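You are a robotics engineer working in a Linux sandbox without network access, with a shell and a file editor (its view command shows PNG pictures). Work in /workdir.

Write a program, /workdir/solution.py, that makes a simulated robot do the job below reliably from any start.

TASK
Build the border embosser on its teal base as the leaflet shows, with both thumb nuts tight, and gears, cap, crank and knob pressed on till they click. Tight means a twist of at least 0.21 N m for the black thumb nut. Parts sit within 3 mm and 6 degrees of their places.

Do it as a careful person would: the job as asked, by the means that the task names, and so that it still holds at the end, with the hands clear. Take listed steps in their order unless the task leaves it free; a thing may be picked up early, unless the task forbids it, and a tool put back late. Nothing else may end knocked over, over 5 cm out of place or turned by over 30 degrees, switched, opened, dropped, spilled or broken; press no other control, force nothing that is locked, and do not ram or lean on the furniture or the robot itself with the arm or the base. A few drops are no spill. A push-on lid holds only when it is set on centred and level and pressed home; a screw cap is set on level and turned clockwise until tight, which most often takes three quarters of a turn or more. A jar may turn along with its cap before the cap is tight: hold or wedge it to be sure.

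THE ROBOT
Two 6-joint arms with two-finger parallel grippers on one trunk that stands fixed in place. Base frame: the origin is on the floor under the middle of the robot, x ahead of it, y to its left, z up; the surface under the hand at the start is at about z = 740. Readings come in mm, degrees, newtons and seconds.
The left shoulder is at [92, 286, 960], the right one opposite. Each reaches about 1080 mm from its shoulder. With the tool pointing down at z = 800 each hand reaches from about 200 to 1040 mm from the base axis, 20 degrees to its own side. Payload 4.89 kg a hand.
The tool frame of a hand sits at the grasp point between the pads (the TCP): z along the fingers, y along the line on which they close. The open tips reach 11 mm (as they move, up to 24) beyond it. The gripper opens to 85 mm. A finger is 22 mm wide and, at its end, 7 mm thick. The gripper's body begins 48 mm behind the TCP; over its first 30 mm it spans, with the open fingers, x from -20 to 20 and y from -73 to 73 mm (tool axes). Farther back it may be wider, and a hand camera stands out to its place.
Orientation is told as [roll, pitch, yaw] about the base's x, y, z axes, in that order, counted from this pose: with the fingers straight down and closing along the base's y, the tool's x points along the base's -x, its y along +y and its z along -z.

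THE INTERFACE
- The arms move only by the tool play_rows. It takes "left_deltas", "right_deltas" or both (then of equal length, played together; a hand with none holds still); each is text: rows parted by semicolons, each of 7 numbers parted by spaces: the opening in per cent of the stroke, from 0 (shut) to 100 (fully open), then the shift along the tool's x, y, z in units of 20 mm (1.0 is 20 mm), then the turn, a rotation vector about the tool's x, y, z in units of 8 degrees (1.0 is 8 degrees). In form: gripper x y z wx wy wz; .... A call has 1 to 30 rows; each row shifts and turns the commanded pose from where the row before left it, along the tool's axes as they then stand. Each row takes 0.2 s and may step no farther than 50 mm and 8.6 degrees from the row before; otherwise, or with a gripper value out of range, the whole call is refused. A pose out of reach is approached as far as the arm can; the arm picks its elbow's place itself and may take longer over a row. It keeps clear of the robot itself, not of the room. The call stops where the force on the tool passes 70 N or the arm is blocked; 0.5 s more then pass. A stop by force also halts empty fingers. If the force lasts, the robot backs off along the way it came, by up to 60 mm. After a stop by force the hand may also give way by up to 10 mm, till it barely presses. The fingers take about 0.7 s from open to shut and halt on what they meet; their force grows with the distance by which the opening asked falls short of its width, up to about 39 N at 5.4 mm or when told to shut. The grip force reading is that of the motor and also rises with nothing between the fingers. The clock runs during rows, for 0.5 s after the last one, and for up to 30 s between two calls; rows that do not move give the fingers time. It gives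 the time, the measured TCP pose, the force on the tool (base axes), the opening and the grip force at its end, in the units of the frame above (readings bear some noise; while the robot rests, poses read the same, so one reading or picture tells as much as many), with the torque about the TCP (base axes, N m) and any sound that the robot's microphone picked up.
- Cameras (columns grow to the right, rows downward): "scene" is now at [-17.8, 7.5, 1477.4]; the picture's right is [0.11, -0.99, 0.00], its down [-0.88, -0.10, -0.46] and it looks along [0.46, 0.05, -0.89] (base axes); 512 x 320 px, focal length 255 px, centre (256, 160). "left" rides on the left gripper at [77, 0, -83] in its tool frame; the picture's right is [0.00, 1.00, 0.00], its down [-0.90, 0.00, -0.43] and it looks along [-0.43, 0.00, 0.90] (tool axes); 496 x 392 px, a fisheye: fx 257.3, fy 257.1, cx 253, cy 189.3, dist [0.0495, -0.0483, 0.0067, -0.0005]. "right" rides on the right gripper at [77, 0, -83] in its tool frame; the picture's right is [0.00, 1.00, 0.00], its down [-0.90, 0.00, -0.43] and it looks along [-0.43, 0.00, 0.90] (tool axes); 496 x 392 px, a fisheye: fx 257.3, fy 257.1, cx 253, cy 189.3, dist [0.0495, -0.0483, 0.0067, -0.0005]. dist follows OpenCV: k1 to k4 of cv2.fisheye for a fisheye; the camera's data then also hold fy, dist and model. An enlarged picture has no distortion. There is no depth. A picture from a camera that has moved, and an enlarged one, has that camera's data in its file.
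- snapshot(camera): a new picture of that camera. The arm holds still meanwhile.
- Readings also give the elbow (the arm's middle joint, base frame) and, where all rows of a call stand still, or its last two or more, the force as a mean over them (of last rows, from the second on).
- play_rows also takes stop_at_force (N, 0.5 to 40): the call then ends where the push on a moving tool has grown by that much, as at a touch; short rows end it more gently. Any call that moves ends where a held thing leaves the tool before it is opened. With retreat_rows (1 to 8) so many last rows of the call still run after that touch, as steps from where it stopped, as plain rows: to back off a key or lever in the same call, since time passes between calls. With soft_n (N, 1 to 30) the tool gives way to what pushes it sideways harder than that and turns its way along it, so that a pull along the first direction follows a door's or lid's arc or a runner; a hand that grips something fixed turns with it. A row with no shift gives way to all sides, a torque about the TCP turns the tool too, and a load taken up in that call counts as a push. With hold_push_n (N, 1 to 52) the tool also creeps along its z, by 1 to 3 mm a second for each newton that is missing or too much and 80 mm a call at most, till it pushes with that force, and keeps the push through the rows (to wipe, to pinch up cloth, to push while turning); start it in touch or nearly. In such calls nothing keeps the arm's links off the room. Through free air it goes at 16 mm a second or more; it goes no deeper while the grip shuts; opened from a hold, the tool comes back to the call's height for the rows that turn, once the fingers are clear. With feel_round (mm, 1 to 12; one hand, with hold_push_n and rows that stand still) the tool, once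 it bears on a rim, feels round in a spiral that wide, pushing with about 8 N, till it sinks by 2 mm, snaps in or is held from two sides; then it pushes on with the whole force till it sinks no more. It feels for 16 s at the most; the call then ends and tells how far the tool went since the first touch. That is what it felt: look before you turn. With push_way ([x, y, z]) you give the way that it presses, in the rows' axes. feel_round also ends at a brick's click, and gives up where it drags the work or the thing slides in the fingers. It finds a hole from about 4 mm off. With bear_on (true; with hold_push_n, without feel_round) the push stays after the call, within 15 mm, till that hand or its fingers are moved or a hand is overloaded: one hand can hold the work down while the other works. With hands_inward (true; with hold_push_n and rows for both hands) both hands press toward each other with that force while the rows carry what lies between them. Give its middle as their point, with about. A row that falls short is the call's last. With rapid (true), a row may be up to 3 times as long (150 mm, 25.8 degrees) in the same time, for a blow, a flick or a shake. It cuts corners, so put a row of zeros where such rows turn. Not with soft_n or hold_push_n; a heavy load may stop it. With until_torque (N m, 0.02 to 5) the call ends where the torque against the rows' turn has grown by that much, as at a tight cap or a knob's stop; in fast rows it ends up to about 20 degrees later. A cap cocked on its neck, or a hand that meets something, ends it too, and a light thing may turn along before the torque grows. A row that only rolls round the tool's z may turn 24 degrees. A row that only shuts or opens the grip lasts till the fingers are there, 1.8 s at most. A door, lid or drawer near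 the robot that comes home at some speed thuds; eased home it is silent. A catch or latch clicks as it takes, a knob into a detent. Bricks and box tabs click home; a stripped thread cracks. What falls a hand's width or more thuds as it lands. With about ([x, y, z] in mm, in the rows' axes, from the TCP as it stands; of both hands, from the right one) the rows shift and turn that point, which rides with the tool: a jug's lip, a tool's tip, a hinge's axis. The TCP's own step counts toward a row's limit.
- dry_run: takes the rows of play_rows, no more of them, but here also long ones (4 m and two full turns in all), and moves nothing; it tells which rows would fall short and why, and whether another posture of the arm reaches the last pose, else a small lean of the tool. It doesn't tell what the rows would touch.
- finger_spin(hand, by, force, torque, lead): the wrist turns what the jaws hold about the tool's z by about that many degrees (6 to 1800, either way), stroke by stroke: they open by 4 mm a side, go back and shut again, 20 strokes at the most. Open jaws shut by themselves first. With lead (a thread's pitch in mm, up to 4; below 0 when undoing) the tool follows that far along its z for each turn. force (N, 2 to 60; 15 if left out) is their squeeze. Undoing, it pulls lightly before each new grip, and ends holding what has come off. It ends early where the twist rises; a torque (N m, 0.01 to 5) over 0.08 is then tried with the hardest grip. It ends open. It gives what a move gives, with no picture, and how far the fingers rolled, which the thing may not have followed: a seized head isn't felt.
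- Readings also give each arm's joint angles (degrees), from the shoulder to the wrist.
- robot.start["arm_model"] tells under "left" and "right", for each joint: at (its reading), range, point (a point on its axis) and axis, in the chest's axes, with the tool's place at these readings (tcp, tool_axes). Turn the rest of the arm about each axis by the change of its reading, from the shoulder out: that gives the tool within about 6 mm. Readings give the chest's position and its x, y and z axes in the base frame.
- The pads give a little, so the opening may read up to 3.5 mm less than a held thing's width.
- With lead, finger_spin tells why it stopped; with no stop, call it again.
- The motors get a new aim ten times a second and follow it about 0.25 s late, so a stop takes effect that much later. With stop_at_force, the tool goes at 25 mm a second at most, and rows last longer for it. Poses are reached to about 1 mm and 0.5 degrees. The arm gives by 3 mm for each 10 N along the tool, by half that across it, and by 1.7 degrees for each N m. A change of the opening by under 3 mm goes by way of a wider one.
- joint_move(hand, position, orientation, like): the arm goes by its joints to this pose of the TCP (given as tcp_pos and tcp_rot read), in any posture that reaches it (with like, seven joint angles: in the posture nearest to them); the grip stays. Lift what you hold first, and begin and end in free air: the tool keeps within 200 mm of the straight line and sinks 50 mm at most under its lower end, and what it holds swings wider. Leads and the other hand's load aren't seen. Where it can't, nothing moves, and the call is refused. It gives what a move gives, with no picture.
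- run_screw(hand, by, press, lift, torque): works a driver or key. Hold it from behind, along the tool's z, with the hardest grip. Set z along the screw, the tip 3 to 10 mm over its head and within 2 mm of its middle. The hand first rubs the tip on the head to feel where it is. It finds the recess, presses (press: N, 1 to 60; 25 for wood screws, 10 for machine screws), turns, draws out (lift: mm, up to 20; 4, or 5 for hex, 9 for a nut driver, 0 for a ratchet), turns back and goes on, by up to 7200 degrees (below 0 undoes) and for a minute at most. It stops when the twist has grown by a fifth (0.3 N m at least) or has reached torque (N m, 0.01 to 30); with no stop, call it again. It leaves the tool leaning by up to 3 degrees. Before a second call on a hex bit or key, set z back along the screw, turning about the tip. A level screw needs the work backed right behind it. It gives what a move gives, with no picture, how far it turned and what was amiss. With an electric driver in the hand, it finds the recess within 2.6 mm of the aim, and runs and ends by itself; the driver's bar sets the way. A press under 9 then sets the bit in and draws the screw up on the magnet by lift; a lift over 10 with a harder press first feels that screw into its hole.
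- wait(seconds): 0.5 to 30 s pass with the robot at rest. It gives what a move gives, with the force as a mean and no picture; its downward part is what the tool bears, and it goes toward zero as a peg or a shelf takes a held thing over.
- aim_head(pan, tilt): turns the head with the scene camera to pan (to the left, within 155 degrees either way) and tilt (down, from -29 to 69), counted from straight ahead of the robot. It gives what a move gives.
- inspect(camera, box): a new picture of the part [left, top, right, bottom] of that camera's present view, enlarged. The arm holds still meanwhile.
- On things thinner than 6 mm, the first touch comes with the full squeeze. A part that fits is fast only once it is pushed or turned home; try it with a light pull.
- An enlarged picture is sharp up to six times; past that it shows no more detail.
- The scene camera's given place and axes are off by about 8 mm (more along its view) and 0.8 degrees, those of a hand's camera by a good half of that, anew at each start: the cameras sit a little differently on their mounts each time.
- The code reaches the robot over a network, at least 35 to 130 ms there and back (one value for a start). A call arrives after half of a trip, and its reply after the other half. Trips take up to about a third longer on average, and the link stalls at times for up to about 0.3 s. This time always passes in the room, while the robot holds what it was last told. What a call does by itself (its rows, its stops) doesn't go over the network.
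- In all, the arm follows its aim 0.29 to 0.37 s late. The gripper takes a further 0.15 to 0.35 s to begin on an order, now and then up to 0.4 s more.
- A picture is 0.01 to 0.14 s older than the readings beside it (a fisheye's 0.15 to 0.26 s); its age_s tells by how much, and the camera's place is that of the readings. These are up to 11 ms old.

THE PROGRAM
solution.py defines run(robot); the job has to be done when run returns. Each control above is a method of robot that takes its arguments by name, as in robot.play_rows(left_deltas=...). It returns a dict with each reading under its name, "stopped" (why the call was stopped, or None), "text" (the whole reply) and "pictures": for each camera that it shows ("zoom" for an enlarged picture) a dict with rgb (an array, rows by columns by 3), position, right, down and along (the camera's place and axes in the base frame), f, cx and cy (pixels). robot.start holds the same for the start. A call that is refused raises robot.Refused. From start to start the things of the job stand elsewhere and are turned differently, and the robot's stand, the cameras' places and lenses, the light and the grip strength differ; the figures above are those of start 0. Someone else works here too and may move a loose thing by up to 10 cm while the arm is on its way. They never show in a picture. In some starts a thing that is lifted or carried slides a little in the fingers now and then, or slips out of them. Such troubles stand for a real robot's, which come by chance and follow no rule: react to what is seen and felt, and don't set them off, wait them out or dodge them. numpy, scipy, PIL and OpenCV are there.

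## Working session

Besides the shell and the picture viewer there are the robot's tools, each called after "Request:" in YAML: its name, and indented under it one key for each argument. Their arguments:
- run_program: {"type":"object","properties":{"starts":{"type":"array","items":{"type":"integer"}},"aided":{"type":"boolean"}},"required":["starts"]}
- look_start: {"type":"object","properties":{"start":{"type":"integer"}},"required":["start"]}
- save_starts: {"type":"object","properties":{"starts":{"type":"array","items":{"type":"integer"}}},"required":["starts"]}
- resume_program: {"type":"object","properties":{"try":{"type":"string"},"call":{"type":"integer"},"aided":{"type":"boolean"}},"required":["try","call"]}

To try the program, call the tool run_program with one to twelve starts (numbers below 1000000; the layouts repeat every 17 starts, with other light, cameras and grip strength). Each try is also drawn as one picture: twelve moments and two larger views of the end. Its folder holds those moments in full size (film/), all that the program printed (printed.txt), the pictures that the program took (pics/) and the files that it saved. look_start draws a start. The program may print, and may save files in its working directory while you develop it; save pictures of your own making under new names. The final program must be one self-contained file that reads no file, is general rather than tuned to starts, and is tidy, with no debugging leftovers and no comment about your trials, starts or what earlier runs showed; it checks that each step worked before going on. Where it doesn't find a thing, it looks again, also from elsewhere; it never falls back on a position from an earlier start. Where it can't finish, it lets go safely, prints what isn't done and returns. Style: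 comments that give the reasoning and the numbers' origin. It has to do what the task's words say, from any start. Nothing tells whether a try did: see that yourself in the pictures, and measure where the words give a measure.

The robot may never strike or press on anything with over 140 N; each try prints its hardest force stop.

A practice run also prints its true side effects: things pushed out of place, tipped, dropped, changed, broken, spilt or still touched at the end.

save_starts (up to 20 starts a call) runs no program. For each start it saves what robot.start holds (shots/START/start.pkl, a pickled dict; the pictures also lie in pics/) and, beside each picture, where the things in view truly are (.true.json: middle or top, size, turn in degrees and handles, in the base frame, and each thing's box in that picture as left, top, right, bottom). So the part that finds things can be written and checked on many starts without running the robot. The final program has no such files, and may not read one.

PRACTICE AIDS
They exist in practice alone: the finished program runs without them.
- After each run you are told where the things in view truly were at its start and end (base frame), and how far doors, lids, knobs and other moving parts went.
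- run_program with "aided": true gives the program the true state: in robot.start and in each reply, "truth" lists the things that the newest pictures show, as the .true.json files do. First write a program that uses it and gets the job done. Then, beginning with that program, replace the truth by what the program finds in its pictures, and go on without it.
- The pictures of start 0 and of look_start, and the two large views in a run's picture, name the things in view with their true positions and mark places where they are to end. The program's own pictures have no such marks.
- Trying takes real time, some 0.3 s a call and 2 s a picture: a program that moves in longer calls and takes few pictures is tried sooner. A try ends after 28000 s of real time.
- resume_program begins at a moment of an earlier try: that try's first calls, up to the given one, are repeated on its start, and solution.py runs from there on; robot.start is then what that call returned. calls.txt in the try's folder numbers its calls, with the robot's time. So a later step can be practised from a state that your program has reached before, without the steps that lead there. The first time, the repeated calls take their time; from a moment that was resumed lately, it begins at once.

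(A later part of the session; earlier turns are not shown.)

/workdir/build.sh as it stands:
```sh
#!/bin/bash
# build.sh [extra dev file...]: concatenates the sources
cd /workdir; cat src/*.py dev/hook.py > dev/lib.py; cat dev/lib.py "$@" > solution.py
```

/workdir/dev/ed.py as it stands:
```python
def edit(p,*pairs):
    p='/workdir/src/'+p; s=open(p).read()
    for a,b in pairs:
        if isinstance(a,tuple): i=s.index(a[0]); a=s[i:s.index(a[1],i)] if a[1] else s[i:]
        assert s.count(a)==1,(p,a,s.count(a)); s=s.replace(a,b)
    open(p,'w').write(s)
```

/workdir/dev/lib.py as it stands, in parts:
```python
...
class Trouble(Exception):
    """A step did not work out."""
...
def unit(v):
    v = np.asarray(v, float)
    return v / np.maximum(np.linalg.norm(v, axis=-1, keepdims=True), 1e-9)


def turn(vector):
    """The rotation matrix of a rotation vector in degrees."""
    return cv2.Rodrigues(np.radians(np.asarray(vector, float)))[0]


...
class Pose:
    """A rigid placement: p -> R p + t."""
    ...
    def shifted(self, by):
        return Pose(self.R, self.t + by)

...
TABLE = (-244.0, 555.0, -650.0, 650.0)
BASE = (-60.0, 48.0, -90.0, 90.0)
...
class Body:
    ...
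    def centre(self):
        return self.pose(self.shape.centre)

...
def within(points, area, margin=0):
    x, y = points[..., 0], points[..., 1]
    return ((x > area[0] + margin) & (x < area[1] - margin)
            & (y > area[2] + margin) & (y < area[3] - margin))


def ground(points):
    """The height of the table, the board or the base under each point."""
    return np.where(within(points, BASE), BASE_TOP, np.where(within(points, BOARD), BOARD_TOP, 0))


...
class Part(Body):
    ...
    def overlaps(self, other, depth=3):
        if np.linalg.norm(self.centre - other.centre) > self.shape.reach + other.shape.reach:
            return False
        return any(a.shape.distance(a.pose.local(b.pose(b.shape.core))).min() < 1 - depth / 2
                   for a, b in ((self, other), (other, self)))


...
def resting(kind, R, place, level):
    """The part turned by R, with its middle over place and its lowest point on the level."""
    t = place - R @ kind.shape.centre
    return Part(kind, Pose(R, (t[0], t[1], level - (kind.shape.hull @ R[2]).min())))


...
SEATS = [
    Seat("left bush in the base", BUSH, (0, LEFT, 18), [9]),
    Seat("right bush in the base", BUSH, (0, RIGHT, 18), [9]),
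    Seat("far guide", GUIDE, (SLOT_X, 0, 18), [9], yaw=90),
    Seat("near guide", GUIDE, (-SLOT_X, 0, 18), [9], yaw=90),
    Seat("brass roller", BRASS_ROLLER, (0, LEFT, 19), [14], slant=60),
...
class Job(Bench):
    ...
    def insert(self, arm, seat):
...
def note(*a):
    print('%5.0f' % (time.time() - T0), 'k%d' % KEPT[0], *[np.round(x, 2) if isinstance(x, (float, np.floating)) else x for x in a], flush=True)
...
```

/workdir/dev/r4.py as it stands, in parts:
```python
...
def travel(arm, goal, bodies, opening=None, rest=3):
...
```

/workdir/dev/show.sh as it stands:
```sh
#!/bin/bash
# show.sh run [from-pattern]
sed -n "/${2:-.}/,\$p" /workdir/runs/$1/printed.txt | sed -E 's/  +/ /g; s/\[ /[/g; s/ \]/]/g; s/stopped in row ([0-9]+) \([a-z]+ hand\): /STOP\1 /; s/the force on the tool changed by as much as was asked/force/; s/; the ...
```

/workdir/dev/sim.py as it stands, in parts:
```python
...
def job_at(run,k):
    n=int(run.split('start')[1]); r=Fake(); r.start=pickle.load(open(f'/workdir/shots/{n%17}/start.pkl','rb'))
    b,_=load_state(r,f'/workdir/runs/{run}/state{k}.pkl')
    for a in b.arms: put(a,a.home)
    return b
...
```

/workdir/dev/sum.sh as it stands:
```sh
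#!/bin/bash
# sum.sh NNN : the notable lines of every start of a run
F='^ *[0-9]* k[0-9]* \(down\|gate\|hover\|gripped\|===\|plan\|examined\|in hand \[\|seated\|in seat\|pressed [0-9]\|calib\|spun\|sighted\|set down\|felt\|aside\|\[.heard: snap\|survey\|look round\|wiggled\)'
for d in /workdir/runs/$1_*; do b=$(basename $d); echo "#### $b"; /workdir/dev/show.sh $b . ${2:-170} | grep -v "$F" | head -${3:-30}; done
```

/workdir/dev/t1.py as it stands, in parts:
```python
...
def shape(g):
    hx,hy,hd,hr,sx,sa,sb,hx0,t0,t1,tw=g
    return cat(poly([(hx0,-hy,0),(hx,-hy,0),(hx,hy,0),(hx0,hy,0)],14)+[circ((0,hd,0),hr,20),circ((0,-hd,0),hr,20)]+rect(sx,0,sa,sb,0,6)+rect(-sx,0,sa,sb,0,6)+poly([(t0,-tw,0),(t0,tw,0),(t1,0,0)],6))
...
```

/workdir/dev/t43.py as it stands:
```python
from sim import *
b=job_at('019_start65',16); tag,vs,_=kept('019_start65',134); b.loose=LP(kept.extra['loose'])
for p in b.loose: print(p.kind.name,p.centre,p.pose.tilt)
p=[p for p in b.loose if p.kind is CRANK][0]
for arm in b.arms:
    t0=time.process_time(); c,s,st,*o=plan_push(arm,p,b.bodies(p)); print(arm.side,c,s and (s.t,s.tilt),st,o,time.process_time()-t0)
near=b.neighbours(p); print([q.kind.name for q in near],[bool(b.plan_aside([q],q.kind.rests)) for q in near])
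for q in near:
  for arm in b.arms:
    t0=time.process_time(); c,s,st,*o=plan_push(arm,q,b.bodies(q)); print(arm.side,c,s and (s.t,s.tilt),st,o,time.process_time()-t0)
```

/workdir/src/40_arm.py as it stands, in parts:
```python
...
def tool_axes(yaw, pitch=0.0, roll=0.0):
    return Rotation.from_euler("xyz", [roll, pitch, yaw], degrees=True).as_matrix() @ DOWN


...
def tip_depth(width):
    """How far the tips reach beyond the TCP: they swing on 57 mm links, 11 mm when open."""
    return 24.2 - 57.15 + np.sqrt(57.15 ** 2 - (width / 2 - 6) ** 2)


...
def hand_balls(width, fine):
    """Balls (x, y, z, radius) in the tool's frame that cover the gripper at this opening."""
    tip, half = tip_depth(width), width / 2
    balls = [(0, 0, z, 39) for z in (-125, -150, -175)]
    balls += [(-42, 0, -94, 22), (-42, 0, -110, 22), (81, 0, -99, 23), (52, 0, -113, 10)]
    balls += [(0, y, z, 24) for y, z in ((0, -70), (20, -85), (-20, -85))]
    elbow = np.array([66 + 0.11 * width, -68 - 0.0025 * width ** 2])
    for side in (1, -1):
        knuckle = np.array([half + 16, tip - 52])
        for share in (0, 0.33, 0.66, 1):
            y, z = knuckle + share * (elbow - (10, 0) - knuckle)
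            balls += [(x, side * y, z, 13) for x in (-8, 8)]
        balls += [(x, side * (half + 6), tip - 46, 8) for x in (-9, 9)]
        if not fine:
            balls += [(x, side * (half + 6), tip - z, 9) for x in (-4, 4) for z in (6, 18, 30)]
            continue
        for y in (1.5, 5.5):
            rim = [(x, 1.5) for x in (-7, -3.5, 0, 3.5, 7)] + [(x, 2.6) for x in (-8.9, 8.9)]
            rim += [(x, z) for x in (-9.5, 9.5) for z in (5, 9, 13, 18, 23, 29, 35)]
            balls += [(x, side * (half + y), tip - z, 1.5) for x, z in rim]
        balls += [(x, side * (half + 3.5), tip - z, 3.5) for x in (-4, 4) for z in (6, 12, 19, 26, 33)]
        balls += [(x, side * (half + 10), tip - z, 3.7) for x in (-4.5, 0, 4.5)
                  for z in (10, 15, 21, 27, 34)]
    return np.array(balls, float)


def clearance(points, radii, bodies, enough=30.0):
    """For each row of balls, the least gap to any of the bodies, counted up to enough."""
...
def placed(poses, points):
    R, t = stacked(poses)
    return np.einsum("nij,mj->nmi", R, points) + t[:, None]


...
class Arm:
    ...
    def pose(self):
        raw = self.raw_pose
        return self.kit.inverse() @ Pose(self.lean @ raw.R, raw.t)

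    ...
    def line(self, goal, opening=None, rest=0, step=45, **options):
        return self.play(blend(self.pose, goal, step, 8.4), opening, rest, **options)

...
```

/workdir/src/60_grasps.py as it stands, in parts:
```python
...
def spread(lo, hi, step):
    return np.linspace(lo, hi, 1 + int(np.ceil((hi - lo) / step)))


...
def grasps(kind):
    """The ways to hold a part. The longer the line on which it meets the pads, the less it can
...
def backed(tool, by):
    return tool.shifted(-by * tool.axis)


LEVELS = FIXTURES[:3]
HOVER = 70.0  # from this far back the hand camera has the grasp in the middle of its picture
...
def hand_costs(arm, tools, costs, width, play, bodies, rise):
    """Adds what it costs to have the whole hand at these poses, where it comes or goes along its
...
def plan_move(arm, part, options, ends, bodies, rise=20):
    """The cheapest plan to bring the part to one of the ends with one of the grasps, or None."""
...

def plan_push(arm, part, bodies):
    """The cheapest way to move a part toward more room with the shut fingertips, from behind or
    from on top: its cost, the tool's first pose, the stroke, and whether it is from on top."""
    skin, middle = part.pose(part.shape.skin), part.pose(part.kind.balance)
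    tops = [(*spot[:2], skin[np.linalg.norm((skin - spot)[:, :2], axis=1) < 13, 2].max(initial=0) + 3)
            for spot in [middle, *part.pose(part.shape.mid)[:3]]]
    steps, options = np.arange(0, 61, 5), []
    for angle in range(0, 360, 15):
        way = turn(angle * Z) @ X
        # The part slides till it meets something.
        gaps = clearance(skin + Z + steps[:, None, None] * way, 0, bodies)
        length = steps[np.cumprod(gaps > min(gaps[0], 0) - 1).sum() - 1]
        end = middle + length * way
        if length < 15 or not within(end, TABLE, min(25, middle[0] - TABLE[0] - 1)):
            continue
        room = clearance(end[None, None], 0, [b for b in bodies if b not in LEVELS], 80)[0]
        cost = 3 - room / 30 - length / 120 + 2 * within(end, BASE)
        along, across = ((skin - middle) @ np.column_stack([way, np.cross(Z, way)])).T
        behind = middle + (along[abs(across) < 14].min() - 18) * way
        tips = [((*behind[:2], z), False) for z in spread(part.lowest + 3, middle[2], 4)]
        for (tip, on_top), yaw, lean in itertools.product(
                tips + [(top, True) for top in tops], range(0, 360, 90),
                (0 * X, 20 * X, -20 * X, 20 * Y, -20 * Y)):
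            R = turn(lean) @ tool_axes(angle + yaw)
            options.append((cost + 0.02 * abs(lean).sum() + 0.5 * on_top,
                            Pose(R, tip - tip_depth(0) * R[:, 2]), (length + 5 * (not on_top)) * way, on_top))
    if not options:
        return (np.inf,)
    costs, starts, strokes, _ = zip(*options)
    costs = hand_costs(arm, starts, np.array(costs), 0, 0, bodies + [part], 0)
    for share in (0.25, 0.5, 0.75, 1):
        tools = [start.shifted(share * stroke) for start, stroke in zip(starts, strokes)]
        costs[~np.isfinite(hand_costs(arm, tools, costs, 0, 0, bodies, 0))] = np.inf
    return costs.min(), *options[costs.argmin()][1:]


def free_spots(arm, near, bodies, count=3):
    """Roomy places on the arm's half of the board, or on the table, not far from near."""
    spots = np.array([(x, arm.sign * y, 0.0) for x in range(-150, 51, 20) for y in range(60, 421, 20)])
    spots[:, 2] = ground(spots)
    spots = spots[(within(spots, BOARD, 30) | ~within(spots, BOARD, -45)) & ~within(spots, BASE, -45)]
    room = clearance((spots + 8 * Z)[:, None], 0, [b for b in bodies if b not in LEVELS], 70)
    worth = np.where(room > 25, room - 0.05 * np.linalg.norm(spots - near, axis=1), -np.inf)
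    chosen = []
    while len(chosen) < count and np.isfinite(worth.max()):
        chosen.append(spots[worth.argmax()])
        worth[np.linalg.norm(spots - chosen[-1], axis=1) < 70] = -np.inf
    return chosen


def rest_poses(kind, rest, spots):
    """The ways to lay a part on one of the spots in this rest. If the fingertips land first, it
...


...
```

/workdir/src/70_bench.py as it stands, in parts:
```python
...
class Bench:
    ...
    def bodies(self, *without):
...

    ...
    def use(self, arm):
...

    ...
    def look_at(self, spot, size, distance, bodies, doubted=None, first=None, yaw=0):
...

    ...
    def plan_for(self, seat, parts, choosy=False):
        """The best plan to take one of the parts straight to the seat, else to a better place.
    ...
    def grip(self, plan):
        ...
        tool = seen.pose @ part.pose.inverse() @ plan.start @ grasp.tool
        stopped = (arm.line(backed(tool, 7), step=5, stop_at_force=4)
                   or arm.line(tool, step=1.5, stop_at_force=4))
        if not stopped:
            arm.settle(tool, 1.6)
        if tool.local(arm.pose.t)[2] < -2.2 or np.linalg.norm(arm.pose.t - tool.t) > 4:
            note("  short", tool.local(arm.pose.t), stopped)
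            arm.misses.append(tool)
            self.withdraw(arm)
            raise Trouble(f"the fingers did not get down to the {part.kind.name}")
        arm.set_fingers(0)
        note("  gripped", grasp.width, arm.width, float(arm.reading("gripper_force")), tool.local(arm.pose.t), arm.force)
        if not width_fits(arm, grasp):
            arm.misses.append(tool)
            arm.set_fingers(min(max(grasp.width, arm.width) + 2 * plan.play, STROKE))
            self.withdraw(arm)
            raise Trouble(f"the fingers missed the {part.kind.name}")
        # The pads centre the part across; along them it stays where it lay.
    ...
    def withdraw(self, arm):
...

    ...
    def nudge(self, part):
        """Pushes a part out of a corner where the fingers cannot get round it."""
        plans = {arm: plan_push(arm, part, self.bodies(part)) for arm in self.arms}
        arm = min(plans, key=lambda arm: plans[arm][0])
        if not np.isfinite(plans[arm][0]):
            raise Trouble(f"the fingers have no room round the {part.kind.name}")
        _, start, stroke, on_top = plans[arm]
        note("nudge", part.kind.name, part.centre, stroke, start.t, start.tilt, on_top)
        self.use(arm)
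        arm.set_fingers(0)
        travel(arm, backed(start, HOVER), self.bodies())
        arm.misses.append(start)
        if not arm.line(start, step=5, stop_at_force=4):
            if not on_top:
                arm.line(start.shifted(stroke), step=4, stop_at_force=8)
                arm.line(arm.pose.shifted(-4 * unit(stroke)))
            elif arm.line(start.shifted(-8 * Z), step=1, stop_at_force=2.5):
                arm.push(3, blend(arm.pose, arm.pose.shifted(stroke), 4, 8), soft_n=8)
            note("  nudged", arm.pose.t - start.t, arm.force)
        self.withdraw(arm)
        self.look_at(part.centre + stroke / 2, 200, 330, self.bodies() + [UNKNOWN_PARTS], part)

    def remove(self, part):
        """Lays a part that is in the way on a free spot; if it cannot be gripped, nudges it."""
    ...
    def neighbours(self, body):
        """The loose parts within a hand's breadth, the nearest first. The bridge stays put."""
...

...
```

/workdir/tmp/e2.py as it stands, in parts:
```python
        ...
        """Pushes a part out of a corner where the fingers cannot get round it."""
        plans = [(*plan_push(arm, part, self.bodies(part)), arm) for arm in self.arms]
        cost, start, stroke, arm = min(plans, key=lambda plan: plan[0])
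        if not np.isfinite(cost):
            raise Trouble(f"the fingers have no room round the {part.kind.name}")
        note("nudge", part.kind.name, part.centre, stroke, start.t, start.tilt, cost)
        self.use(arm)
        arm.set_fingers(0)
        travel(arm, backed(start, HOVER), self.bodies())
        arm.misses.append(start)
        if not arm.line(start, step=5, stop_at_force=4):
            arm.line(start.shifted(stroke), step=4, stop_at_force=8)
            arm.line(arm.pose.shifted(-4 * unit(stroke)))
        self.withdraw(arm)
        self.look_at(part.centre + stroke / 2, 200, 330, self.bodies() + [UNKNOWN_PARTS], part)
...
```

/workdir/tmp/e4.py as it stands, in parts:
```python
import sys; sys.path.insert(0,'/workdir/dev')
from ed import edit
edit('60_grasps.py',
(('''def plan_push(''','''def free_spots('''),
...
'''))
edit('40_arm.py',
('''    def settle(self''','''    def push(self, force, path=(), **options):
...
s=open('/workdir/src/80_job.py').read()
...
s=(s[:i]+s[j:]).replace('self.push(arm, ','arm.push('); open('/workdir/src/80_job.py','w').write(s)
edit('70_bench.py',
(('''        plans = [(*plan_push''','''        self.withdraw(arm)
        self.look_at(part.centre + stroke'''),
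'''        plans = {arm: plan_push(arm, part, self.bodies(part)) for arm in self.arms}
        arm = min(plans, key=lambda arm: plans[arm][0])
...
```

View /workdir/runs/021_start99/film.png

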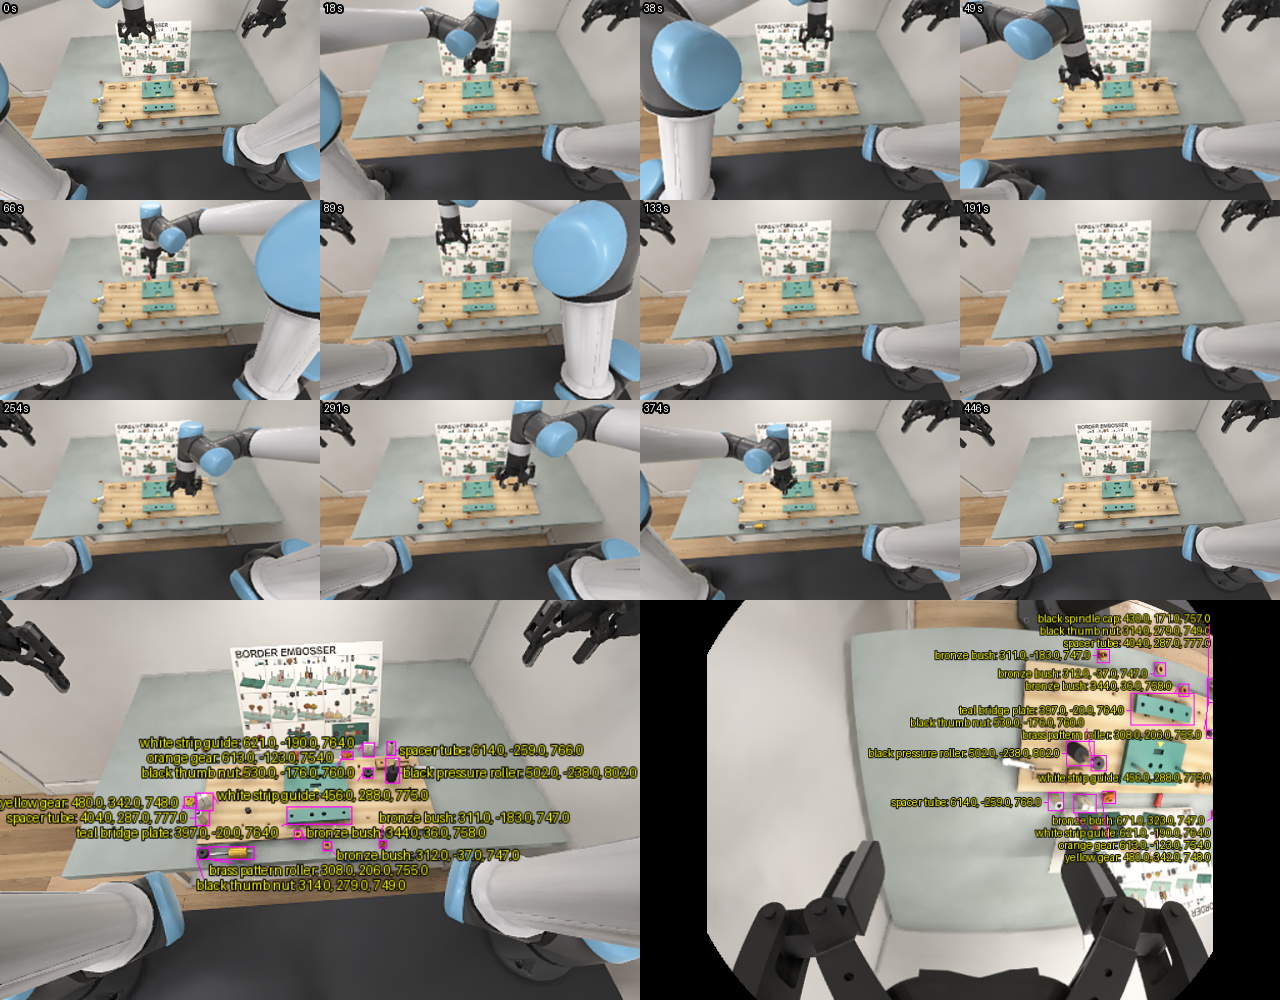

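```bash
cd /workdir && export OMP_NUM_THREADS=1 && cat > tmp/e5.py <<'EOF'
import sys; sys.path.insert(0,'/workdir/dev')
from ed import edit
edit('40_arm.py',
('''            balls += [(x, side * (half + 6), tip - z, 9) for x in (-4, 4) for z in (6, 18, 30)]
''','''            # On the way the fingers may shut, so the room between them counts as well.
            balls += [(x, side * (half + 6), tip - z, 9) for x in (-4, 4) for z in (6, 18, 30)]
            balls += [(0, side * y, tip_depth(2 * y) - 10, 12) for y in np.arange(7, half, 14)]
'''))
edit('60_grasps.py',
(('''def plan_push(''','''def free_spots('''),
'''def plan_push(arm, part, bodies):
    """The cheapest way to push a part toward more room with the shut fingertips: its cost, the
    tool's pose behind the part, and the stroke. A long part may be pushed near an end."""
    skin, middle = part.pose(part.shape.skin), part.pose(part.kind.balance)
    steps, options = np.arange(0, 61, 5), []
    for angle in range(0, 360, 15):
        way, aside = turn(angle * Z).T[:2]
        along, across = (skin - middle) @ way, (skin - middle) @ aside
        for off in (0, across.min() + 5, across.max() - 5)[:3 if np.ptp(across) > 40 else 1]:
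            # What is ahead of the fingers slides till it meets something.
            ahead = abs(across - off) < 14
            gaps = clearance(skin[ahead] + Z + steps[:, None, None] * way, 0, bodies)
            length = steps[np.cumprod(gaps > min(gaps[0], 0) - 1).sum() - 1]
            end = middle + length * way
            if length < 10 or not within(end, TABLE, min(25, middle[0] - TABLE[0] - 1)):
                continue
            room = clearance(end[None, None], 0, [b for b in bodies if b not in LEVELS], 80)[0]
            cost = 3 - room / 30 - length / 120 + 2 * within(end, BASE) + 0.03 * abs(off)
            for back, z, yaw, lean in itertools.product(
                    (12, 18), spread(skin[ahead, 2].min() + 3, skin[ahead, 2].max() - 3, 5)[:4],
                    range(0, 360, 90), (0 * X, 25 * X, -25 * X, 25 * Y, -25 * Y)):
                R = turn(lean) @ tool_axes(angle + yaw)
                tip = middle * (1, 1, 0) + off * aside + (along[ahead].min() - back) * way + z * Z
                options.append((cost + 0.02 * abs(lean).sum() + 0.03 * (z - part.lowest),
                                Pose(R, tip - tip_depth(0) * R[:, 2]), (length + back - 12) * way))
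    if not options:
        return np.inf, None, None
    costs, starts, strokes = zip(*options)
    tips = placed(starts, [(x, 0, tip_depth(0) - 8) for x in (-3, 3)])
    costs = np.where(clearance(tips, 7.5, bodies + [part]) > 0, costs, np.inf)
    costs = hand_costs(arm, starts, costs, 0, 0, bodies + [part], 0)
    for k in np.argsort(costs)[:np.isfinite(costs).sum()]:
        tools = [starts[k].shifted(share * strokes[k]) for share in spread(0, 1, 0.2)]
        if np.isfinite(hand_costs(arm, tools, np.zeros(len(tools)), 0, 0, bodies, 0)).all():
            return costs[k], starts[k], strokes[k]
    return np.inf, None, None


'''))
edit('70_bench.py',
(('''        plans = {arm: plan_push''','''        self.withdraw(arm)
        self.look_at(part.centre + stroke'''),
'''        plans = [(*plan_push(arm, part, self.bodies(part)), arm) for arm in self.arms]
        cost, start, stroke, arm = min(plans, key=lambda plan: plan[0])
        if not np.isfinite(cost):
            raise Trouble(f"the fingers have no room round the {part.kind.name}")
        note("nudge", part.kind.name, part.centre, stroke, start.t, start.tilt, cost)
        self.use(arm)
        travel(arm, backed(start, HOVER), self.bodies(), opening=0)
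        arm.misses.append(start)
        if not arm.line(start, step=5, stop_at_force=4):
            arm.line(start.shifted(stroke), step=4, stop_at_force=8)
            note("  nudged", arm.pose.t - start.t, arm.force)
            arm.line(arm.pose.shifted(-4 * unit(stroke)))
'''))
EOF
python tmp/e5.py && ./build.sh dev/r4.py && cd dev && cat > t45.py <<'EOF'
"""random drops near the seats: graspable, pushable or stuck?"""
from sim import *
rng=np.random.default_rng(int(sys.argv[1])); C=Counter()
for n in range(int(sys.argv[2])):
    k=int(rng.choice([k for k in range(18) if k!=8])); b=job_at(rng.choice(['019_start53','019_start57','019_start59','019_start68']),k); s=SEATS[k]
    b.loose.remove([p for p in b.loose if p.kind is s.kind][0])
    while True:
        at=s.pose.t+np.r_[rng.normal(0,55,2),0]; R=turn(rng.uniform(0,360)*Z)@s.kind.rests[rng.integers(len(s.kind.rests))]
        p=resting(s.kind,R,at,ground(at))
        if clearance(p.pose(p.shape.skin)[None],0,b.bodies())[0]>-.3 and not any(p.overlaps(q) for q in b.built.values()) and at[0]<115: break
    b.loose.append(p); t0=time.process_time()
    if b.plan_for(s,[p]): r='grasp'
    else:
        near=b.neighbours(p); without=b.bodies(p,*near)
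        if near and any(plan_move(a,p,grasps(p.kind),rest_poses(p.kind,rest,free_spots(a,p.centre,without)),without) for rest in p.kind.rests for a in b.arms): r='room'
        else: r='push' if min(plan_push(a,p,b.bodies(p))[0] for a in b.arms)<np.inf else 'STUCK'
        print(r,s.name,p.centre.round(),round(p.pose.tilt),f'{time.process_time()-t0:.0f}s',flush=True)
    C[r]+=1
print(C)
EOF
python t43.py; (timeout 500 python t45.py 1 45 > ../tmp/a.txt 2>&1 & timeout 500 python t45.py 2 45 > ../tmp/b.txt 2>&1; wait; cat ../tmp/a.txt ../tmp/b.txt)
```

```text
knob [93.03 42.65 10.03] 85.9098183463352
crank [82.53 80.16 13.85] 91.03131754199654
left 3.5474749406614823 (array([87.38, 33.26, 45.66]), np.float64(180.0)) [-18.    31.18   0.  ] [] 6.159019838000001
right 3.6434864523747947 (array([61.32, 65.73, 36.73]), np.float64(180.0)) [9.66 2.59 0.  ] [] 5.8226322260000005
['knob'] [False]
left 4.38801047136112 (array([62.44, 42.5 , 38.69]), np.float64(180.0)) [15.  0.  0.] [] 0.5208617390000008
right 4.3932342023868465 (array([62.44, 42.5 , 38.69]), np.float64(180.0)) [15.  0.  0.] [] 0.525119333000001
push knob [-17.  43.  44.] 180 23s
STUCK right bush in the bridge [-10. -45.  34.] 180 16s
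STUCK knob [ -6. -50.  44.] 180 25s
push left thumb nut [-31.  33.  36.] 180 8s
Counter({'grasp': 41, 'push': 2, 'STUCK': 2})
Counter({'grasp': 45})
```

```bash
cd /workdir && ./build.sh dev/r4.py && python dev/lint.py solution.py
```

```text
(no output)
```

Request:
run_program:
  starts: [94,98,100,86,89,82]

```text
start 94: the program ran to its end; ended at 1164 s after 607 calls; force stops 0; side effects: none; picture: runs/022_start94/film.png
truly, at the start (base frame, mm): bronze bush middle [297.0, -167.0, 747.0], turned 30.0 degrees; bronze bush middle [590.0, -290.0, 758.0], turned 176.0 degrees; bronze bush middle [350.0, -6.0, 758.0], turned 6.0 degrees; bronze bush middle [467.0, -221.0, 758.0], turned 146.0 degrees; brass pattern roller middle [328.0, 258.0, 795.0], turned 66.0 degrees; black pressure roller middle [614.0, 59.0, 791.0], turned 80.0 degrees; white strip guide middle [430.0, 188.0, 775.0], turned 94.0 degrees; spacer tube middle [627.0, 151.0, 758.0], turned -141.0 degrees; white strip guide middle [435.0, -301.0, 775.0], turned -42.0 degrees; spacer tube middle [631.0, -260.0, 749.0], turned 88.0 degrees; teal bridge plate middle [397.0, -20.0, 764.0], turned -90.0 degrees; black thumb nut middle [321.0, 182.0, 749.0], turned 12.0 degrees; black thumb nut middle [511.0, 133.0, 760.0], turned -121.0 degrees; orange gear middle [317.0, 48.0, 748.0], turned -125.0 degrees; yellow gear middle [538.0, 351.0, 748.0], turned -106.0 degrees; black spindle cap middle [444.0, 276.0, 757.0], turned 100.0 degrees
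truly, at the end (base frame, mm): bronze bush middle [527.0, -4.0, 765.0], turned -28.0 degrees; bronze bush middle [590.0, -290.0, 758.0], turned 176.0 degrees; bronze bush middle [350.0, -6.0, 758.0], turned 6.0 degrees; bronze bush middle [527.0, -36.0, 765.0], turned -125.0 degrees; brass pattern roller middle [527.0, -4.0, 814.0], turned 36.0 degrees; black pressure roller middle [527.0, -36.0, 810.0], turned 22.0 degrees; white strip guide middle [494.0, -20.0, 782.0], turned 89.0 degrees; spacer tube middle [527.0, 49.0, 793.0], turned 171.0 degrees; white strip guide middle [560.0, -20.0, 782.0], turned -90.0 degrees; spacer tube middle [527.0, -90.0, 793.0], turned 113.0 degrees; teal bridge plate middle [406.0, -19.0, 764.0], turned -88.0 degrees; black thumb nut middle [321.0, 182.0, 749.0], turned 12.0 degrees; black thumb nut middle [511.0, 133.0, 760.0], turned -121.0 degrees; orange gear middle [317.0, 48.0, 748.0], turned -125.0 degrees; yellow gear middle [538.0, 351.0, 748.0], turned -106.0 degrees; black spindle cap middle [444.0, 276.0, 757.0], turned 100.0 degrees

start 98: the program ran to its end; ended at 1217 s after 636 calls; force stops 0; side effects: none; picture: runs/022_start98/film.png
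truly, at the start (base frame, mm): bronze bush middle [258.0, -230.0, 758.0], turned -165.0 degrees; bronze bush middle [311.0, -203.0, 758.0], turned -147.0 degrees; bronze bush middle [239.0, 321.0, 747.0], turned 119.0 degrees; bronze bush middle [490.0, -220.0, 758.0], turned -142.0 degrees; brass pattern roller middle [387.0, 331.0, 795.0], turned 118.0 degrees; black pressure roller middle [401.0, -370.0, 791.0], turned 147.0 degrees; white strip guide middle [344.0, 260.0, 775.0], turned 66.0 degrees; spacer tube middle [482.0, 310.0, 766.0], turned 20.0 degrees; white strip guide middle [449.0, -180.0, 775.0], turned -165.0 degrees; spacer tube middle [500.0, 120.0, 777.0], turned 151.0 degrees; teal bridge plate middle [297.0, -20.0, 764.0], turned -90.0 degrees; black thumb nut middle [557.0, 225.0, 749.0], turned 164.0 degrees; black thumb nut middle [231.0, 118.0, 751.0], turned -4.0 degrees; orange gear middle [211.0, -112.0, 748.0], turned -37.0 degrees; yellow gear middle [212.0, 23.0, 748.0], turned -14.0 degrees; black spindle cap middle [291.0, 158.0, 757.0], turned 73.0 degrees
truly, at the end (base frame, mm): bronze bush middle [427.0, -3.0, 765.0], turned -116.0 degrees; bronze bush middle [440.0, -29.0, 836.0], turned 65.0 degrees; bronze bush middle [427.0, -3.0, 827.0], turned -114.0 degrees; brass pattern roller middle [427.0, -3.0, 814.0], turned 72.0 degrees; black pressure roller middle [426.0, -36.0, 810.0], turned -122.0 degrees; white strip guide middle [460.0, -20.0, 782.0], turned 90.0 degrees; spacer tube middle [427.0, 50.0, 793.0], turned -24.0 degrees; white strip guide middle [394.0, -20.0, 782.0], turned 90.0 degrees; spacer tube middle [427.0, -90.0, 793.0], turned 120.0 degrees; teal bridge plate middle [427.0, -20.0, 824.0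], turned -90.0 degrees; black thumb nut middle [557.0, 225.0, 749.0], turned 164.0 degrees; black thumb nut middle [231.0, 118.0, 751.0], turned -4.0 degrees; orange gear middle [211.0, -112.0, 748.0], turned -37.0 degrees; yellow gear middle [212.0, 23.0, 748.0], turned -14.0 degrees; black spindle cap middle [291.0, 158.0, 757.0], turned 73.0 degrees; silver crank middle [337.0, -352.0, 759.0], turned 131.0 degrees

start 100: the program ran to its end; ended at 2184 s after 923 calls; force stops 0; side effects: none; picture: runs/022_start100/film.png
truly, at the start (base frame, mm): bronze bush middle [362.0, -126.0, 758.0], turned 20.0 degrees; bronze bush middle [213.0, 31.0, 747.0], turned -60.0 degrees; bronze bush middle [509.0, 118.0, 748.0], turned -91.0 degrees; bronze bush middle [468.0, -225.0, 758.0], turned 150.0 degrees; brass pattern roller middle [412.0, 444.0, 795.0], turned 128.0 degrees; black pressure roller middle [252.0, -304.0, 755.0], turned 4.0 degrees; white strip guide middle [291.0, 448.0, 764.0], turned 159.0 degrees; spacer tube middle [411.0, 316.0, 777.0], turned -62.0 degrees; white strip guide middle [264.0, -88.0, 775.0], turned 12.0 degrees; spacer tube middle [266.0, -120.0, 777.0], turned -174.0 degrees; teal bridge plate middle [297.0, 80.0, 764.0], turned -90.0 degrees; black thumb nut middle [266.0, 313.0, 760.0], turned 70.0 degrees; black thumb nut middle [415.0, -256.0, 749.0], turned -68.0 degrees; orange gear middle [223.0, 135.0, 748.0], turned 52.0 degrees; yellow gear middle [387.0, 218.0, 759.0], turned 93.0 degrees; black spindle cap middle [273.0, 390.0, 757.0], turned -32.0 degrees
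truly, at the end (base frame, mm): bronze bush middle [426.0, 64.0, 766.0], turned 91.0 degrees; bronze bush middle [427.0, 96.0, 765.0], turned 10.0 degrees; bronze bush middle [426.0, 96.0, 827.0], turned -104.0 degrees; bronze bush middle [427.0, 64.0, 827.0], turned -86.0 degrees; brass pattern roller middle [426.0, 96.0, 814.0], turned 68.0 degrees; black pressure roller middle [427.0, 64.0, 810.0], turned 46.0 degrees; white strip guide middle [393.0, 80.0, 782.0], turned 90.0 degrees; spacer tube middle [426.0, 10.0, 793.0], turned -161.0 degrees; white strip guide middle [459.0, 80.0, 782.0], turned -90.0 degrees; spacer tube middle [427.0, 150.0, 793.0], turned -172.0 degrees; teal bridge plate middle [426.0, 80.0, 824.0], turned -90.0 degrees; black thumb nut middle [427.0, 10.0, 838.0], turned -77.0 degrees; black thumb nut middle [427.0, 150.0, 838.0], turned -71.0 degrees; orange gear middle [426.0, 96.0, 844.0], turned 8.0 degrees; yellow gear middle [427.0, 64.0, 844.0], turned 52.0 degrees; black spindle cap middle [431.0, 65.0, 862.0], turned -70.0 degrees

start 86: the program ran to its end; ended at 2082 s after 889 calls; force stops 0; side effects: none; picture: runs/022_start86/film.png
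truly, at the start (base frame, mm): bronze bush middle [321.0, 59.0, 747.0], turned 120.0 degrees; bronze bush middle [605.0, -373.0, 747.0], turned -179.0 degrees; bronze bush middle [491.0, 96.0, 758.0], turned -90.0 degrees; bronze bush middle [509.0, -347.0, 748.0], turned -96.0 degrees; brass pattern roller middle [321.0, 278.0, 795.0], turned -16.0 degrees; black pressure roller middle [417.0, -333.0, 802.0], turned -12.0 degrees; white strip guide middle [613.0, 329.0, 764.0], turned -61.0 degrees; spacer tube middle [296.0, 214.0, 766.0], turned 25.0 degrees; white strip guide middle [511.0, -304.0, 775.0], turned -174.0 degrees; spacer tube middle [621.0, 24.0, 766.0], turned -80.0 degrees; teal bridge plate middle [397.0, -20.0, 764.0], turned -90.0 degrees; black thumb nut middle [378.0, 319.0, 749.0], turned -169.0 degrees; black thumb nut middle [343.0, -317.0, 760.0], turned -58.0 degrees; orange gear middle [304.0, 8.0, 748.0], turned 11.0 degrees; yellow gear middle [506.0, 234.0, 759.0], turned 174.0 degrees; black spindle cap middle [505.0, 357.0, 746.0], turned 70.0 degrees
truly, at the end (base frame, mm): bronze bush middle [527.0, -35.0, 765.0], turned 30.0 degrees; bronze bush middle [527.0, -4.0, 765.0], turned -120.0 degrees; bronze bush middle [526.0, -3.0, 827.0], turned -43.0 degrees; brass pattern roller middle [526.0, -4.0, 814.0], turned -44.0 degrees; black pressure roller middle [527.0, -35.0, 810.0], turned 79.0 degrees; white strip guide middle [560.0, -19.0, 782.0], turned -90.0 degrees; spacer tube middle [526.0, -89.0, 793.0], turned 149.0 degrees; white strip guide middle [494.0, -19.0, 782.0], turned -90.0 degrees; spacer tube middle [527.0, 50.0, 793.0], turned -121.0 degrees; teal bridge plate middle [527.0, -19.0, 824.0], turned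 -90.0 degrees; black thumb nut middle [527.0, -90.0, 838.0], turned 16.0 degrees; black thumb nut middle [527.0, 50.0, 838.0], turned -76.0 degrees; orange gear middle [526.0, -4.0, 844.0], turned 11.0 degrees; yellow gear middle [527.0, -35.0, 844.0], turned 92.0 degrees; black spindle cap middle [527.0, -35.0, 858.0], turned -15.0 degrees; silver crank middle [527.0, -28.0, 872.0], turned -90.0 degrees

start 89: the program ran to its end; ended at 2580 s after 1110 calls; force stops 0; side effects: none; picture: runs/022_start89/film.png
truly, at the start (base frame, mm): bronze bush middle [643.0, 314.0, 747.0], turned 129.0 degrees; bronze bush middle [811.0, -371.0, 747.0], turned -18.0 degrees; bronze bush middle [594.0, 338.0, 747.0], turned 61.0 degrees; bronze bush middle [657.0, -243.0, 758.0], turned 38.0 degrees; brass pattern roller middle [509.0, 241.0, 795.0], turned 113.0 degrees; black pressure roller middle [592.0, -240.0, 802.0], turned -30.0 degrees; white strip guide middle [836.0, 219.0, 764.0], turned 61.0 degrees; spacer tube middle [719.0, 316.0, 766.0], turned 151.0 degrees; white strip guide middle [716.0, -242.0, 775.0], turned 88.0 degrees; spacer tube middle [529.0, -141.0, 766.0], turned 0.0 degrees; teal bridge plate middle [597.0, -20.0, 764.0], turned -90.0 degrees; black thumb nut middle [507.0, -31.0, 749.0], turned 8.0 degrees; black thumb nut middle [797.0, -194.0, 760.0], turned -88.0 degrees; orange gear middle [836.0, -286.0, 748.0], turned 28.0 degrees; yellow gear middle [515.0, 310.0, 748.0], turned -147.0 degrees; black spindle cap middle [853.0, 259.0, 746.0], turned -29.0 degrees
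truly, at the end (base frame, mm): bronze bush middle [727.0, -4.0, 827.0], turned 10.0 degrees; bronze bush middle [727.0, -4.0, 765.0], turned 45.0 degrees; bronze bush middle [727.0, -36.0, 765.0], turned -45.0 degrees; bronze bush middle [727.0, -36.0, 827.0], turned 37.0 degrees; brass pattern roller middle [727.0, -4.0, 814.0], turned 87.0 degrees; black pressure roller middle [727.0, -36.0, 810.0], turned 47.0 degrees; white strip guide middle [760.0, -20.0, 782.0], turned 90.0 degrees; spacer tube middle [727.0, 50.0, 793.0], turned 41.0 degrees; white strip guide middle [694.0, -20.0, 782.0], turned 90.0 degrees; spacer tube middle [727.0, -90.0, 793.0], turned -17.0 degrees; teal bridge plate middle [727.0, -20.0, 824.0], turned -90.0 degrees; black thumb nut middle [727.0, 50.0, 838.0], turned -41.0 degrees; black thumb nut middle [727.0, -90.0, 838.0], turned -146.0 degrees; orange gear middle [727.0, -4.0, 844.0], turned 69.0 degrees; yellow gear middle [727.0, -36.0, 844.0], turned 121.0 degrees; black spindle cap middle [727.0, -36.0, 858.0], turned -61.0 degrees

start 82: the program ran to its end; ended at 1970 s after 803 calls; force stops 0; side effects: none; picture: runs/022_start82/film.png
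truly, at the start (base frame, mm): bronze bush middle [312.0, -37.0, 747.0], turned -168.0 degrees; bronze bush middle [344.0, 36.0, 758.0], turned 40.0 degrees; bronze bush middle [610.0, 324.0, 747.0], turned 56.0 degrees; bronze bush middle [312.0, -130.0, 747.0], turned 12.0 degrees; brass pattern roller middle [308.0, 137.0, 795.0], turned 169.0 degrees; black pressure roller middle [502.0, -238.0, 802.0], turned -170.0 degrees; white strip guide middle [456.0, 288.0, 775.0], turned 115.0 degrees; spacer tube middle [404.0, 287.0, 777.0], turned -64.0 degrees; white strip guide middle [621.0, -190.0, 764.0], turned -100.0 degrees; spacer tube middle [614.0, -259.0, 766.0], turned 167.0 degrees; teal bridge plate middle [397.0, -20.0, 764.0], turned -90.0 degrees; black thumb nut middle [315.0, 286.0, 749.0], turned 30.0 degrees; black thumb nut middle [530.0, -176.0, 760.0], turned 136.0 degrees; orange gear middle [613.0, -124.0, 755.0], turned -164.0 degrees; yellow gear middle [480.0, 342.0, 748.0], turned 132.0 degrees; black spindle cap middle [426.0, 173.0, 757.0], turned -116.0 degrees
truly, at the end (base frame, mm): bronze bush middle [526.0, -4.0, 827.0], turned -166.0 degrees; bronze bush middle [527.0, -36.0, 765.0], turned 3.0 degrees; bronze bush middle [527.0, -4.0, 765.0], turned -29.0 degrees; bronze bush middle [527.0, -36.0, 827.0], turned 73.0 degrees; brass pattern roller middle [526.0, -4.0, 814.0], turned 169.0 degrees; black pressure roller middle [527.0, -37.0, 810.0], turned -96.0 degrees; white strip guide middle [494.0, -20.0, 782.0], turned 90.0 degrees; spacer tube middle [527.0, 50.0, 793.0], turned -111.0 degrees; white strip guide middle [560.0, -20.0, 782.0], turned -90.0 degrees; spacer tube middle [527.0, -90.0, 793.0], turned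 -148.0 degrees; teal bridge plate middle [526.0, -20.0, 824.0], turned -90.0 degrees; black thumb nut middle [527.0, -90.0, 838.0], turned 18.0 degrees; black thumb nut middle [527.0, 50.0, 838.0], turned 38.0 degrees; orange gear middle [526.0, -4.0, 844.0], turned -42.0 degrees; yellow gear middle [527.0, -37.0, 844.0], turned 54.0 degrees; black spindle cap middle [527.0, -37.0, 858.0], turned -133.0 degrees
```

```bash
cd /workdir && sed -i "s/\\\\|wiggled\\\\)'/\\\\|wiggled\\\\|heard: snap False\\\\|heard: thud\\\\)'/" dev/sum.sh && dev/sum.sh 022 200 42
```

```text
#### 022_start100
 0 k0 CHAOS plan [0, 7, 9, 10, 15]
 310 k4 CHAOS drop left bush in the base [1.16 1.01 36.63]
left bush in the base: the held thing left the tool
 722 k46 in hand SLID [-0.88 -0.42 2.7] 0.74 0.88 0.99 7.5
 792 k52 in hand SLID [0.37 0.11 19.12] 0.26 0.77 0.96 17.2
 875 k59 CHAOS drop right spacer [0.07 -0.76 101.59]
right spacer: the held thing left the tool
 897 k61 retrieve (True, np.float64(1.6962182737427478))
 1081 k78 CHAOS drop left bush in the bridge [46.17 1.64 81.92]
left bush in the bridge: the held thing left the tool
 1189 k89 short [0.12 0.53 -5.77] STOP7 force
right bush in the bridge: the fingers did not get down to the bush
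right bush in the bridge: the right hand did not get there: STOP14 the held thing left the tool (rebased)
 1337 k108 CHAOS drop right bush in the bridge [11.53 -4.87 65.75]
right bush in the bridge: the held thing left the tool
left thumb nut: the fingers missed the thumb nut
 2544 k154 CHAOS drop cap [2.14 0.39 62.98]
cap: the held thing left the tool
Stopped: no cap is to be seen.
Not done: cap, crank, knob.
#### 022_start82
 0 k0 CHAOS plan [1, 3, 10, 12, 13]
 328 k10 CHAOS drop right bush in the base [-0.27 -0.64 36.66]
right bush in the base: the held thing left the tool
 348 k12 retrieve (True, np.float64(2.62956190879032))
right bush in the base: the fingers missed the bush
 381 k15 retrieve (True, np.float64(3.2661155536142523))
 513 k29 CHAOS drop near guide [-6.01 35.94 39.17]
near guide: the held thing left the tool
 1073 k88 CHAOS drop right bush in the bridge [-0.84 -0.95 64.64]
right bush in the bridge: the held thing left the tool
 1090 k90 retrieve (True, np.float64(4.714830155858888))
 1455 k107 CHAOS drop right thumb nut [0.18 -0.17 61.99]
right thumb nut: the held thing left the tool
 1476 k109 retrieve (True, np.float64(1.3877248258468995))
 1680 k110 in hand SLID [-0.05 0.27 5.65] 0.11 0.9 0.99 27.1
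 1976 k120 CHAOS drop orange gear [2.82 -6.93 80.41]
orange gear: the held thing left the tool
 2307 k152 crank off [-2.79 -0.11 0.11]
 2320 k152 FINAL thumb nut [-0.2 -0.2 -0.3] 0.86 | thumb nut [-0.5 0. 1.] 0.90 | orange gear [-0.8 0.2 -0.3] 0.83 | yellow gear [-0.4 -0.7 0.] 0.73 | cap [-0.3 -0.3 -0.3] 0.87 | crank [-0.9 0.2 -0.1] 
The embosser is built.
#### 022_start86
 0 k0 CHAOS plan [6, 7, 15, 16, 17]
 633 k40 CHAOS drop left spacer [-1.12 -0.93 95.26]
left spacer: the held thing left the tool
 652 k42 retrieve (True, np.float64(1.7100811306922368))
 678 k43 in hand SLID [-0.33 0.68 5.14] -0.44 0.93 0.89 17.5
 759 k50 CHAOS drop right spacer [1.05 -2.7 94.05]
right spacer: the held thing left the tool
right bush in the bridge: the fingers missed the bush
 1862 k109 CHAOS drop cap [-0.46 -1.64 43.23]
cap: the held thing left the tool
 1881 k111 retrieve (True, np.float64(2.4558102613539363))
 1907 k112 in hand SLID [0.08 0.34 0.21] 21.8 0.86 0.99 16.4
cap: the cap has slid too far in the fingers
 2024 k124 CHAOS drop crank [2.64 -14.41 54.36]
crank: the held thing left the tool
crank: the fingers missed the crank
 2127 k131 nudge crank [94.01 17.13 7.56] [-0. -66. 0.] [91.16 69.29 34.64] 180.0 2.31
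 2148 k131 nudged [0.99 -65.11 1.8] [-0.3 3. 5.5]
 2191 k134 in hand SLID [-1.21 0.35 3.72] -8.01 0.73 0.98 25.2
 2323 k148 CHAOS drop knob [13.91 4.44 40.59]
knob: the held thing left the tool
knob: the knob is no longer where it was
 2436 k160 in hand SLID [-1.05 0.21 3.08] 0.17 0.91 0.87 21.6
 2490 k167 crank off [-0.52 0.24 0.18]
 2503 k167 FINAL thumb nut [-0.5 -0.2 -0.6] 0.81 | thumb nut [-0.4 0.1 -0.6] 0.83 | orange gear [-1. 0.4 -0.8] 0.78 | yellow gear [-0.8 0.7 -1.5] 0.70 | cap [-0.1 0.5 -1.1] 0.86 | crank [-1.1 0.1 -0.8
The embosser is built.
#### 022_start89
 0 k0 CHAOS plan [6, 7, 9, 10, 17]
 637 k40 CHAOS drop left spacer [-1.91 17.28 98.81]
left spacer: the held thing left the tool
 741 k51 CHAOS drop right spacer [1.48 0.57 95.61]
right spacer: the held thing left the tool
 759 k53 retrieve (True, np.float64(1.7023220424135075))
 945 k70 CHAOS drop left bush in the bridge [26.85 -7.21 76.19]
left bush in the bridge: the held thing left the tool
right bush in the bridge: the fingers missed the bush
 1162 k91 CHAOS drop right bush in the bridge [-0.03 0.4 64.6]
right bush in the bridge: the held thing left the tool
 1184 k93 retrieve (True, np.float64(3.2794217761349116))
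 1206 k94 in hand SLID [-0.7 0.35 0.01] -11.32 0.92 0.93 21.5
right bush in the bridge: the bush has slid too far in the fingers
 2045 k136 CHAOS drop knob [16.7 4.08 38.64]
knob: the held thing left the tool
 2117 k141 nudge knob [88.42 -150.82 10.02] [0. 66. 0.] [88.67 -187.88 38.68] 180.0 2.19
 2125 k141 nudged [-1.6 66.26 -0.83] [-0.1 0.2 -0.5]
 2145 k143 nudge knob [86.12 -97.57 10.12] [0. 66. 0.] [86.26 -134.11 30.88] 180.0 2.14
 2157 k143 nudged [-0.62 65.59 0.76] [0.2 -0.6 -0.1]
 2182 k145 nudge knob [85.63 -39.85 10.03] [-0. -66. 0.] [85.62 -4.14 38.63] 180.0 2.91
 2193 k145 nudged [1.81 -38.05 5.91] [0.4 -1.3 -0.2]
 2218 k147 nudge knob [85.74 -63.3 10.02] [-0. -66. 0.] [85.73 -27.59 38.63] 180.0 2.95
 2231 k147 nudged [0.92 -66.52 0.71] [-0.7 0.1 0.2]
 2257 k149 nudge knob [86.39 -116.62 10.03] [-0. -66. 0.] [86.39 -80.88 38.68] 180.0 2.21
 2267 k149 nudged [0.3 -64.83 0.47] [0.3 2. 3.7]
 2289 k151 nudge knob [86.14 -172.18 10.06] [0. 66. 0.] [86.15 -208.06 30.8] 180.0 2.21
 2298 k151 nudged [-0.07 64.94 -0.16] [0. -0.5 0.5]
 2321 k153 nudge knob [85.92 -114.93 9.98] [0. 66. 0.] [85.93 -160.92 36.4] 155.0 2.55
 2330 k153 nudged [1.35 28.3 1.14] [1.1 0.1 1.5]
 2355 k155 nudge knob [86.3 -104.12 10.] [0. 66. 0.] [86.27 -150.16 32.47] 155.0 2.69
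 2367 k155 nudged [-0.02 65.55 -0.33] [-0.2 0.2 -0.6]
 2393 k157 nudge knob [87.88 -47.11 10.08] [-4.14 -15.45 0.] [97.08 -11.82 26.89] 180.0 2.35
 2405 k157 nudged [-5.37 -15.79 -1.35] [0.2 0.2 -0.6]
 2434 k159 nudge knob [84.98 -56.02 10.05] [30. -51.96 0.] [70.44 -29.72 38.69] 180.0 3.52
 2444 k159 nudged [30.71 -51.49 0.16] [-0.7 0.4 1.4]
 2464 k161 nudge knob [112.21 -102.56 10.09] [8. 13.86 0.] [93.1 -134.59 26.87] 180.0 3.27
 2474 k161 nudged [7.38 14.38 0.17] [0.5 -0.1 -0.2]
 2499 k163 nudge knob [112.2 -92.71 10.08] [8. 13.86 0.] [93.08 -124.76 38.7] 180.0 3.44
 2509 k163 nudged [8.79 14.66 1.15] [0.4 -2.2 2.2]
knob: no knob could be taken in a grasp that suits its seat
 2540 k167 nudge knob [112.1 -90.92 10.06] [5.44 -20.28 0.] [102.89 -55.79 34.72] 180.0 3.5
#### 022_start94
 0 k0 CHAOS plan [0, 3, 9, 12, 14]
 289 k4 CHAOS drop left bush in the base [0.16 -1.47 28.93]
left bush in the base: the held thing left the tool
 410 k14 in hand SLID [-0.78 -0.06 -2.06] -9.03 0.95 0.68 20.0
left bush in the base: the bush has slid too far in the fingers
 627 k39 CHAOS drop near guide [0.26 2.11 31.84]
near guide: the held thing left the tool
 852 k59 in hand SLID [0.24 -0.23 -2.38] 0.51 0.93 0.39 7.7
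 944 k69 in hand SLID [1.8 -0.21 -1.5] 8.84 0.86 0.8 17.9
 1013 k77 in hand SLID [-0.92 -0.35 21.68] -2.62 0.83 0.96 17.3
bridge: the fingers missed the bridge
Stopped: no bridge is to be seen.
Not done: bridge, left bush in the bridge, right bush in the bridge, left thumb nut, right thumb nut, orange gear, yellow gear, cap, crank, knob.
#### 022_start98
 0 k0 CHAOS plan [1, 2, 10, 13, 17]
 314 k10 CHAOS drop right bush in the base [0.04 0.55 31.65]
right bush in the base: the held thing left the tool
 336 k12 retrieve (True, np.float64(2.5777486688849827))
right bush in the base: the fingers missed the bush
 371 k15 retrieve (True, np.float64(3.2547789340193902))
 482 k23 CHAOS drop far guide [0.82 0.38 29.25]
far guide: the held thing left the tool
 508 k25 retrieve (True, np.float64(1.0189771525228644))
 516 k26 short [0.26 -0.9 -22.17] STOP13 force
far guide: the fingers did not get down to the guide
 582 k31 in hand SLID [-1.62 -0.36 2.02] -0.35 0.78 0.71 12.0
 1218 k97 CHAOS drop right bush in the bridge [13.1 6.22 64.7]
right bush in the bridge: the held thing left the tool
Stopped: no bush is to be seen.
Not done: right bush in the bridge, left thumb nut, right thumb nut, orange gear, yellow gear, cap, crank, knob.
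```

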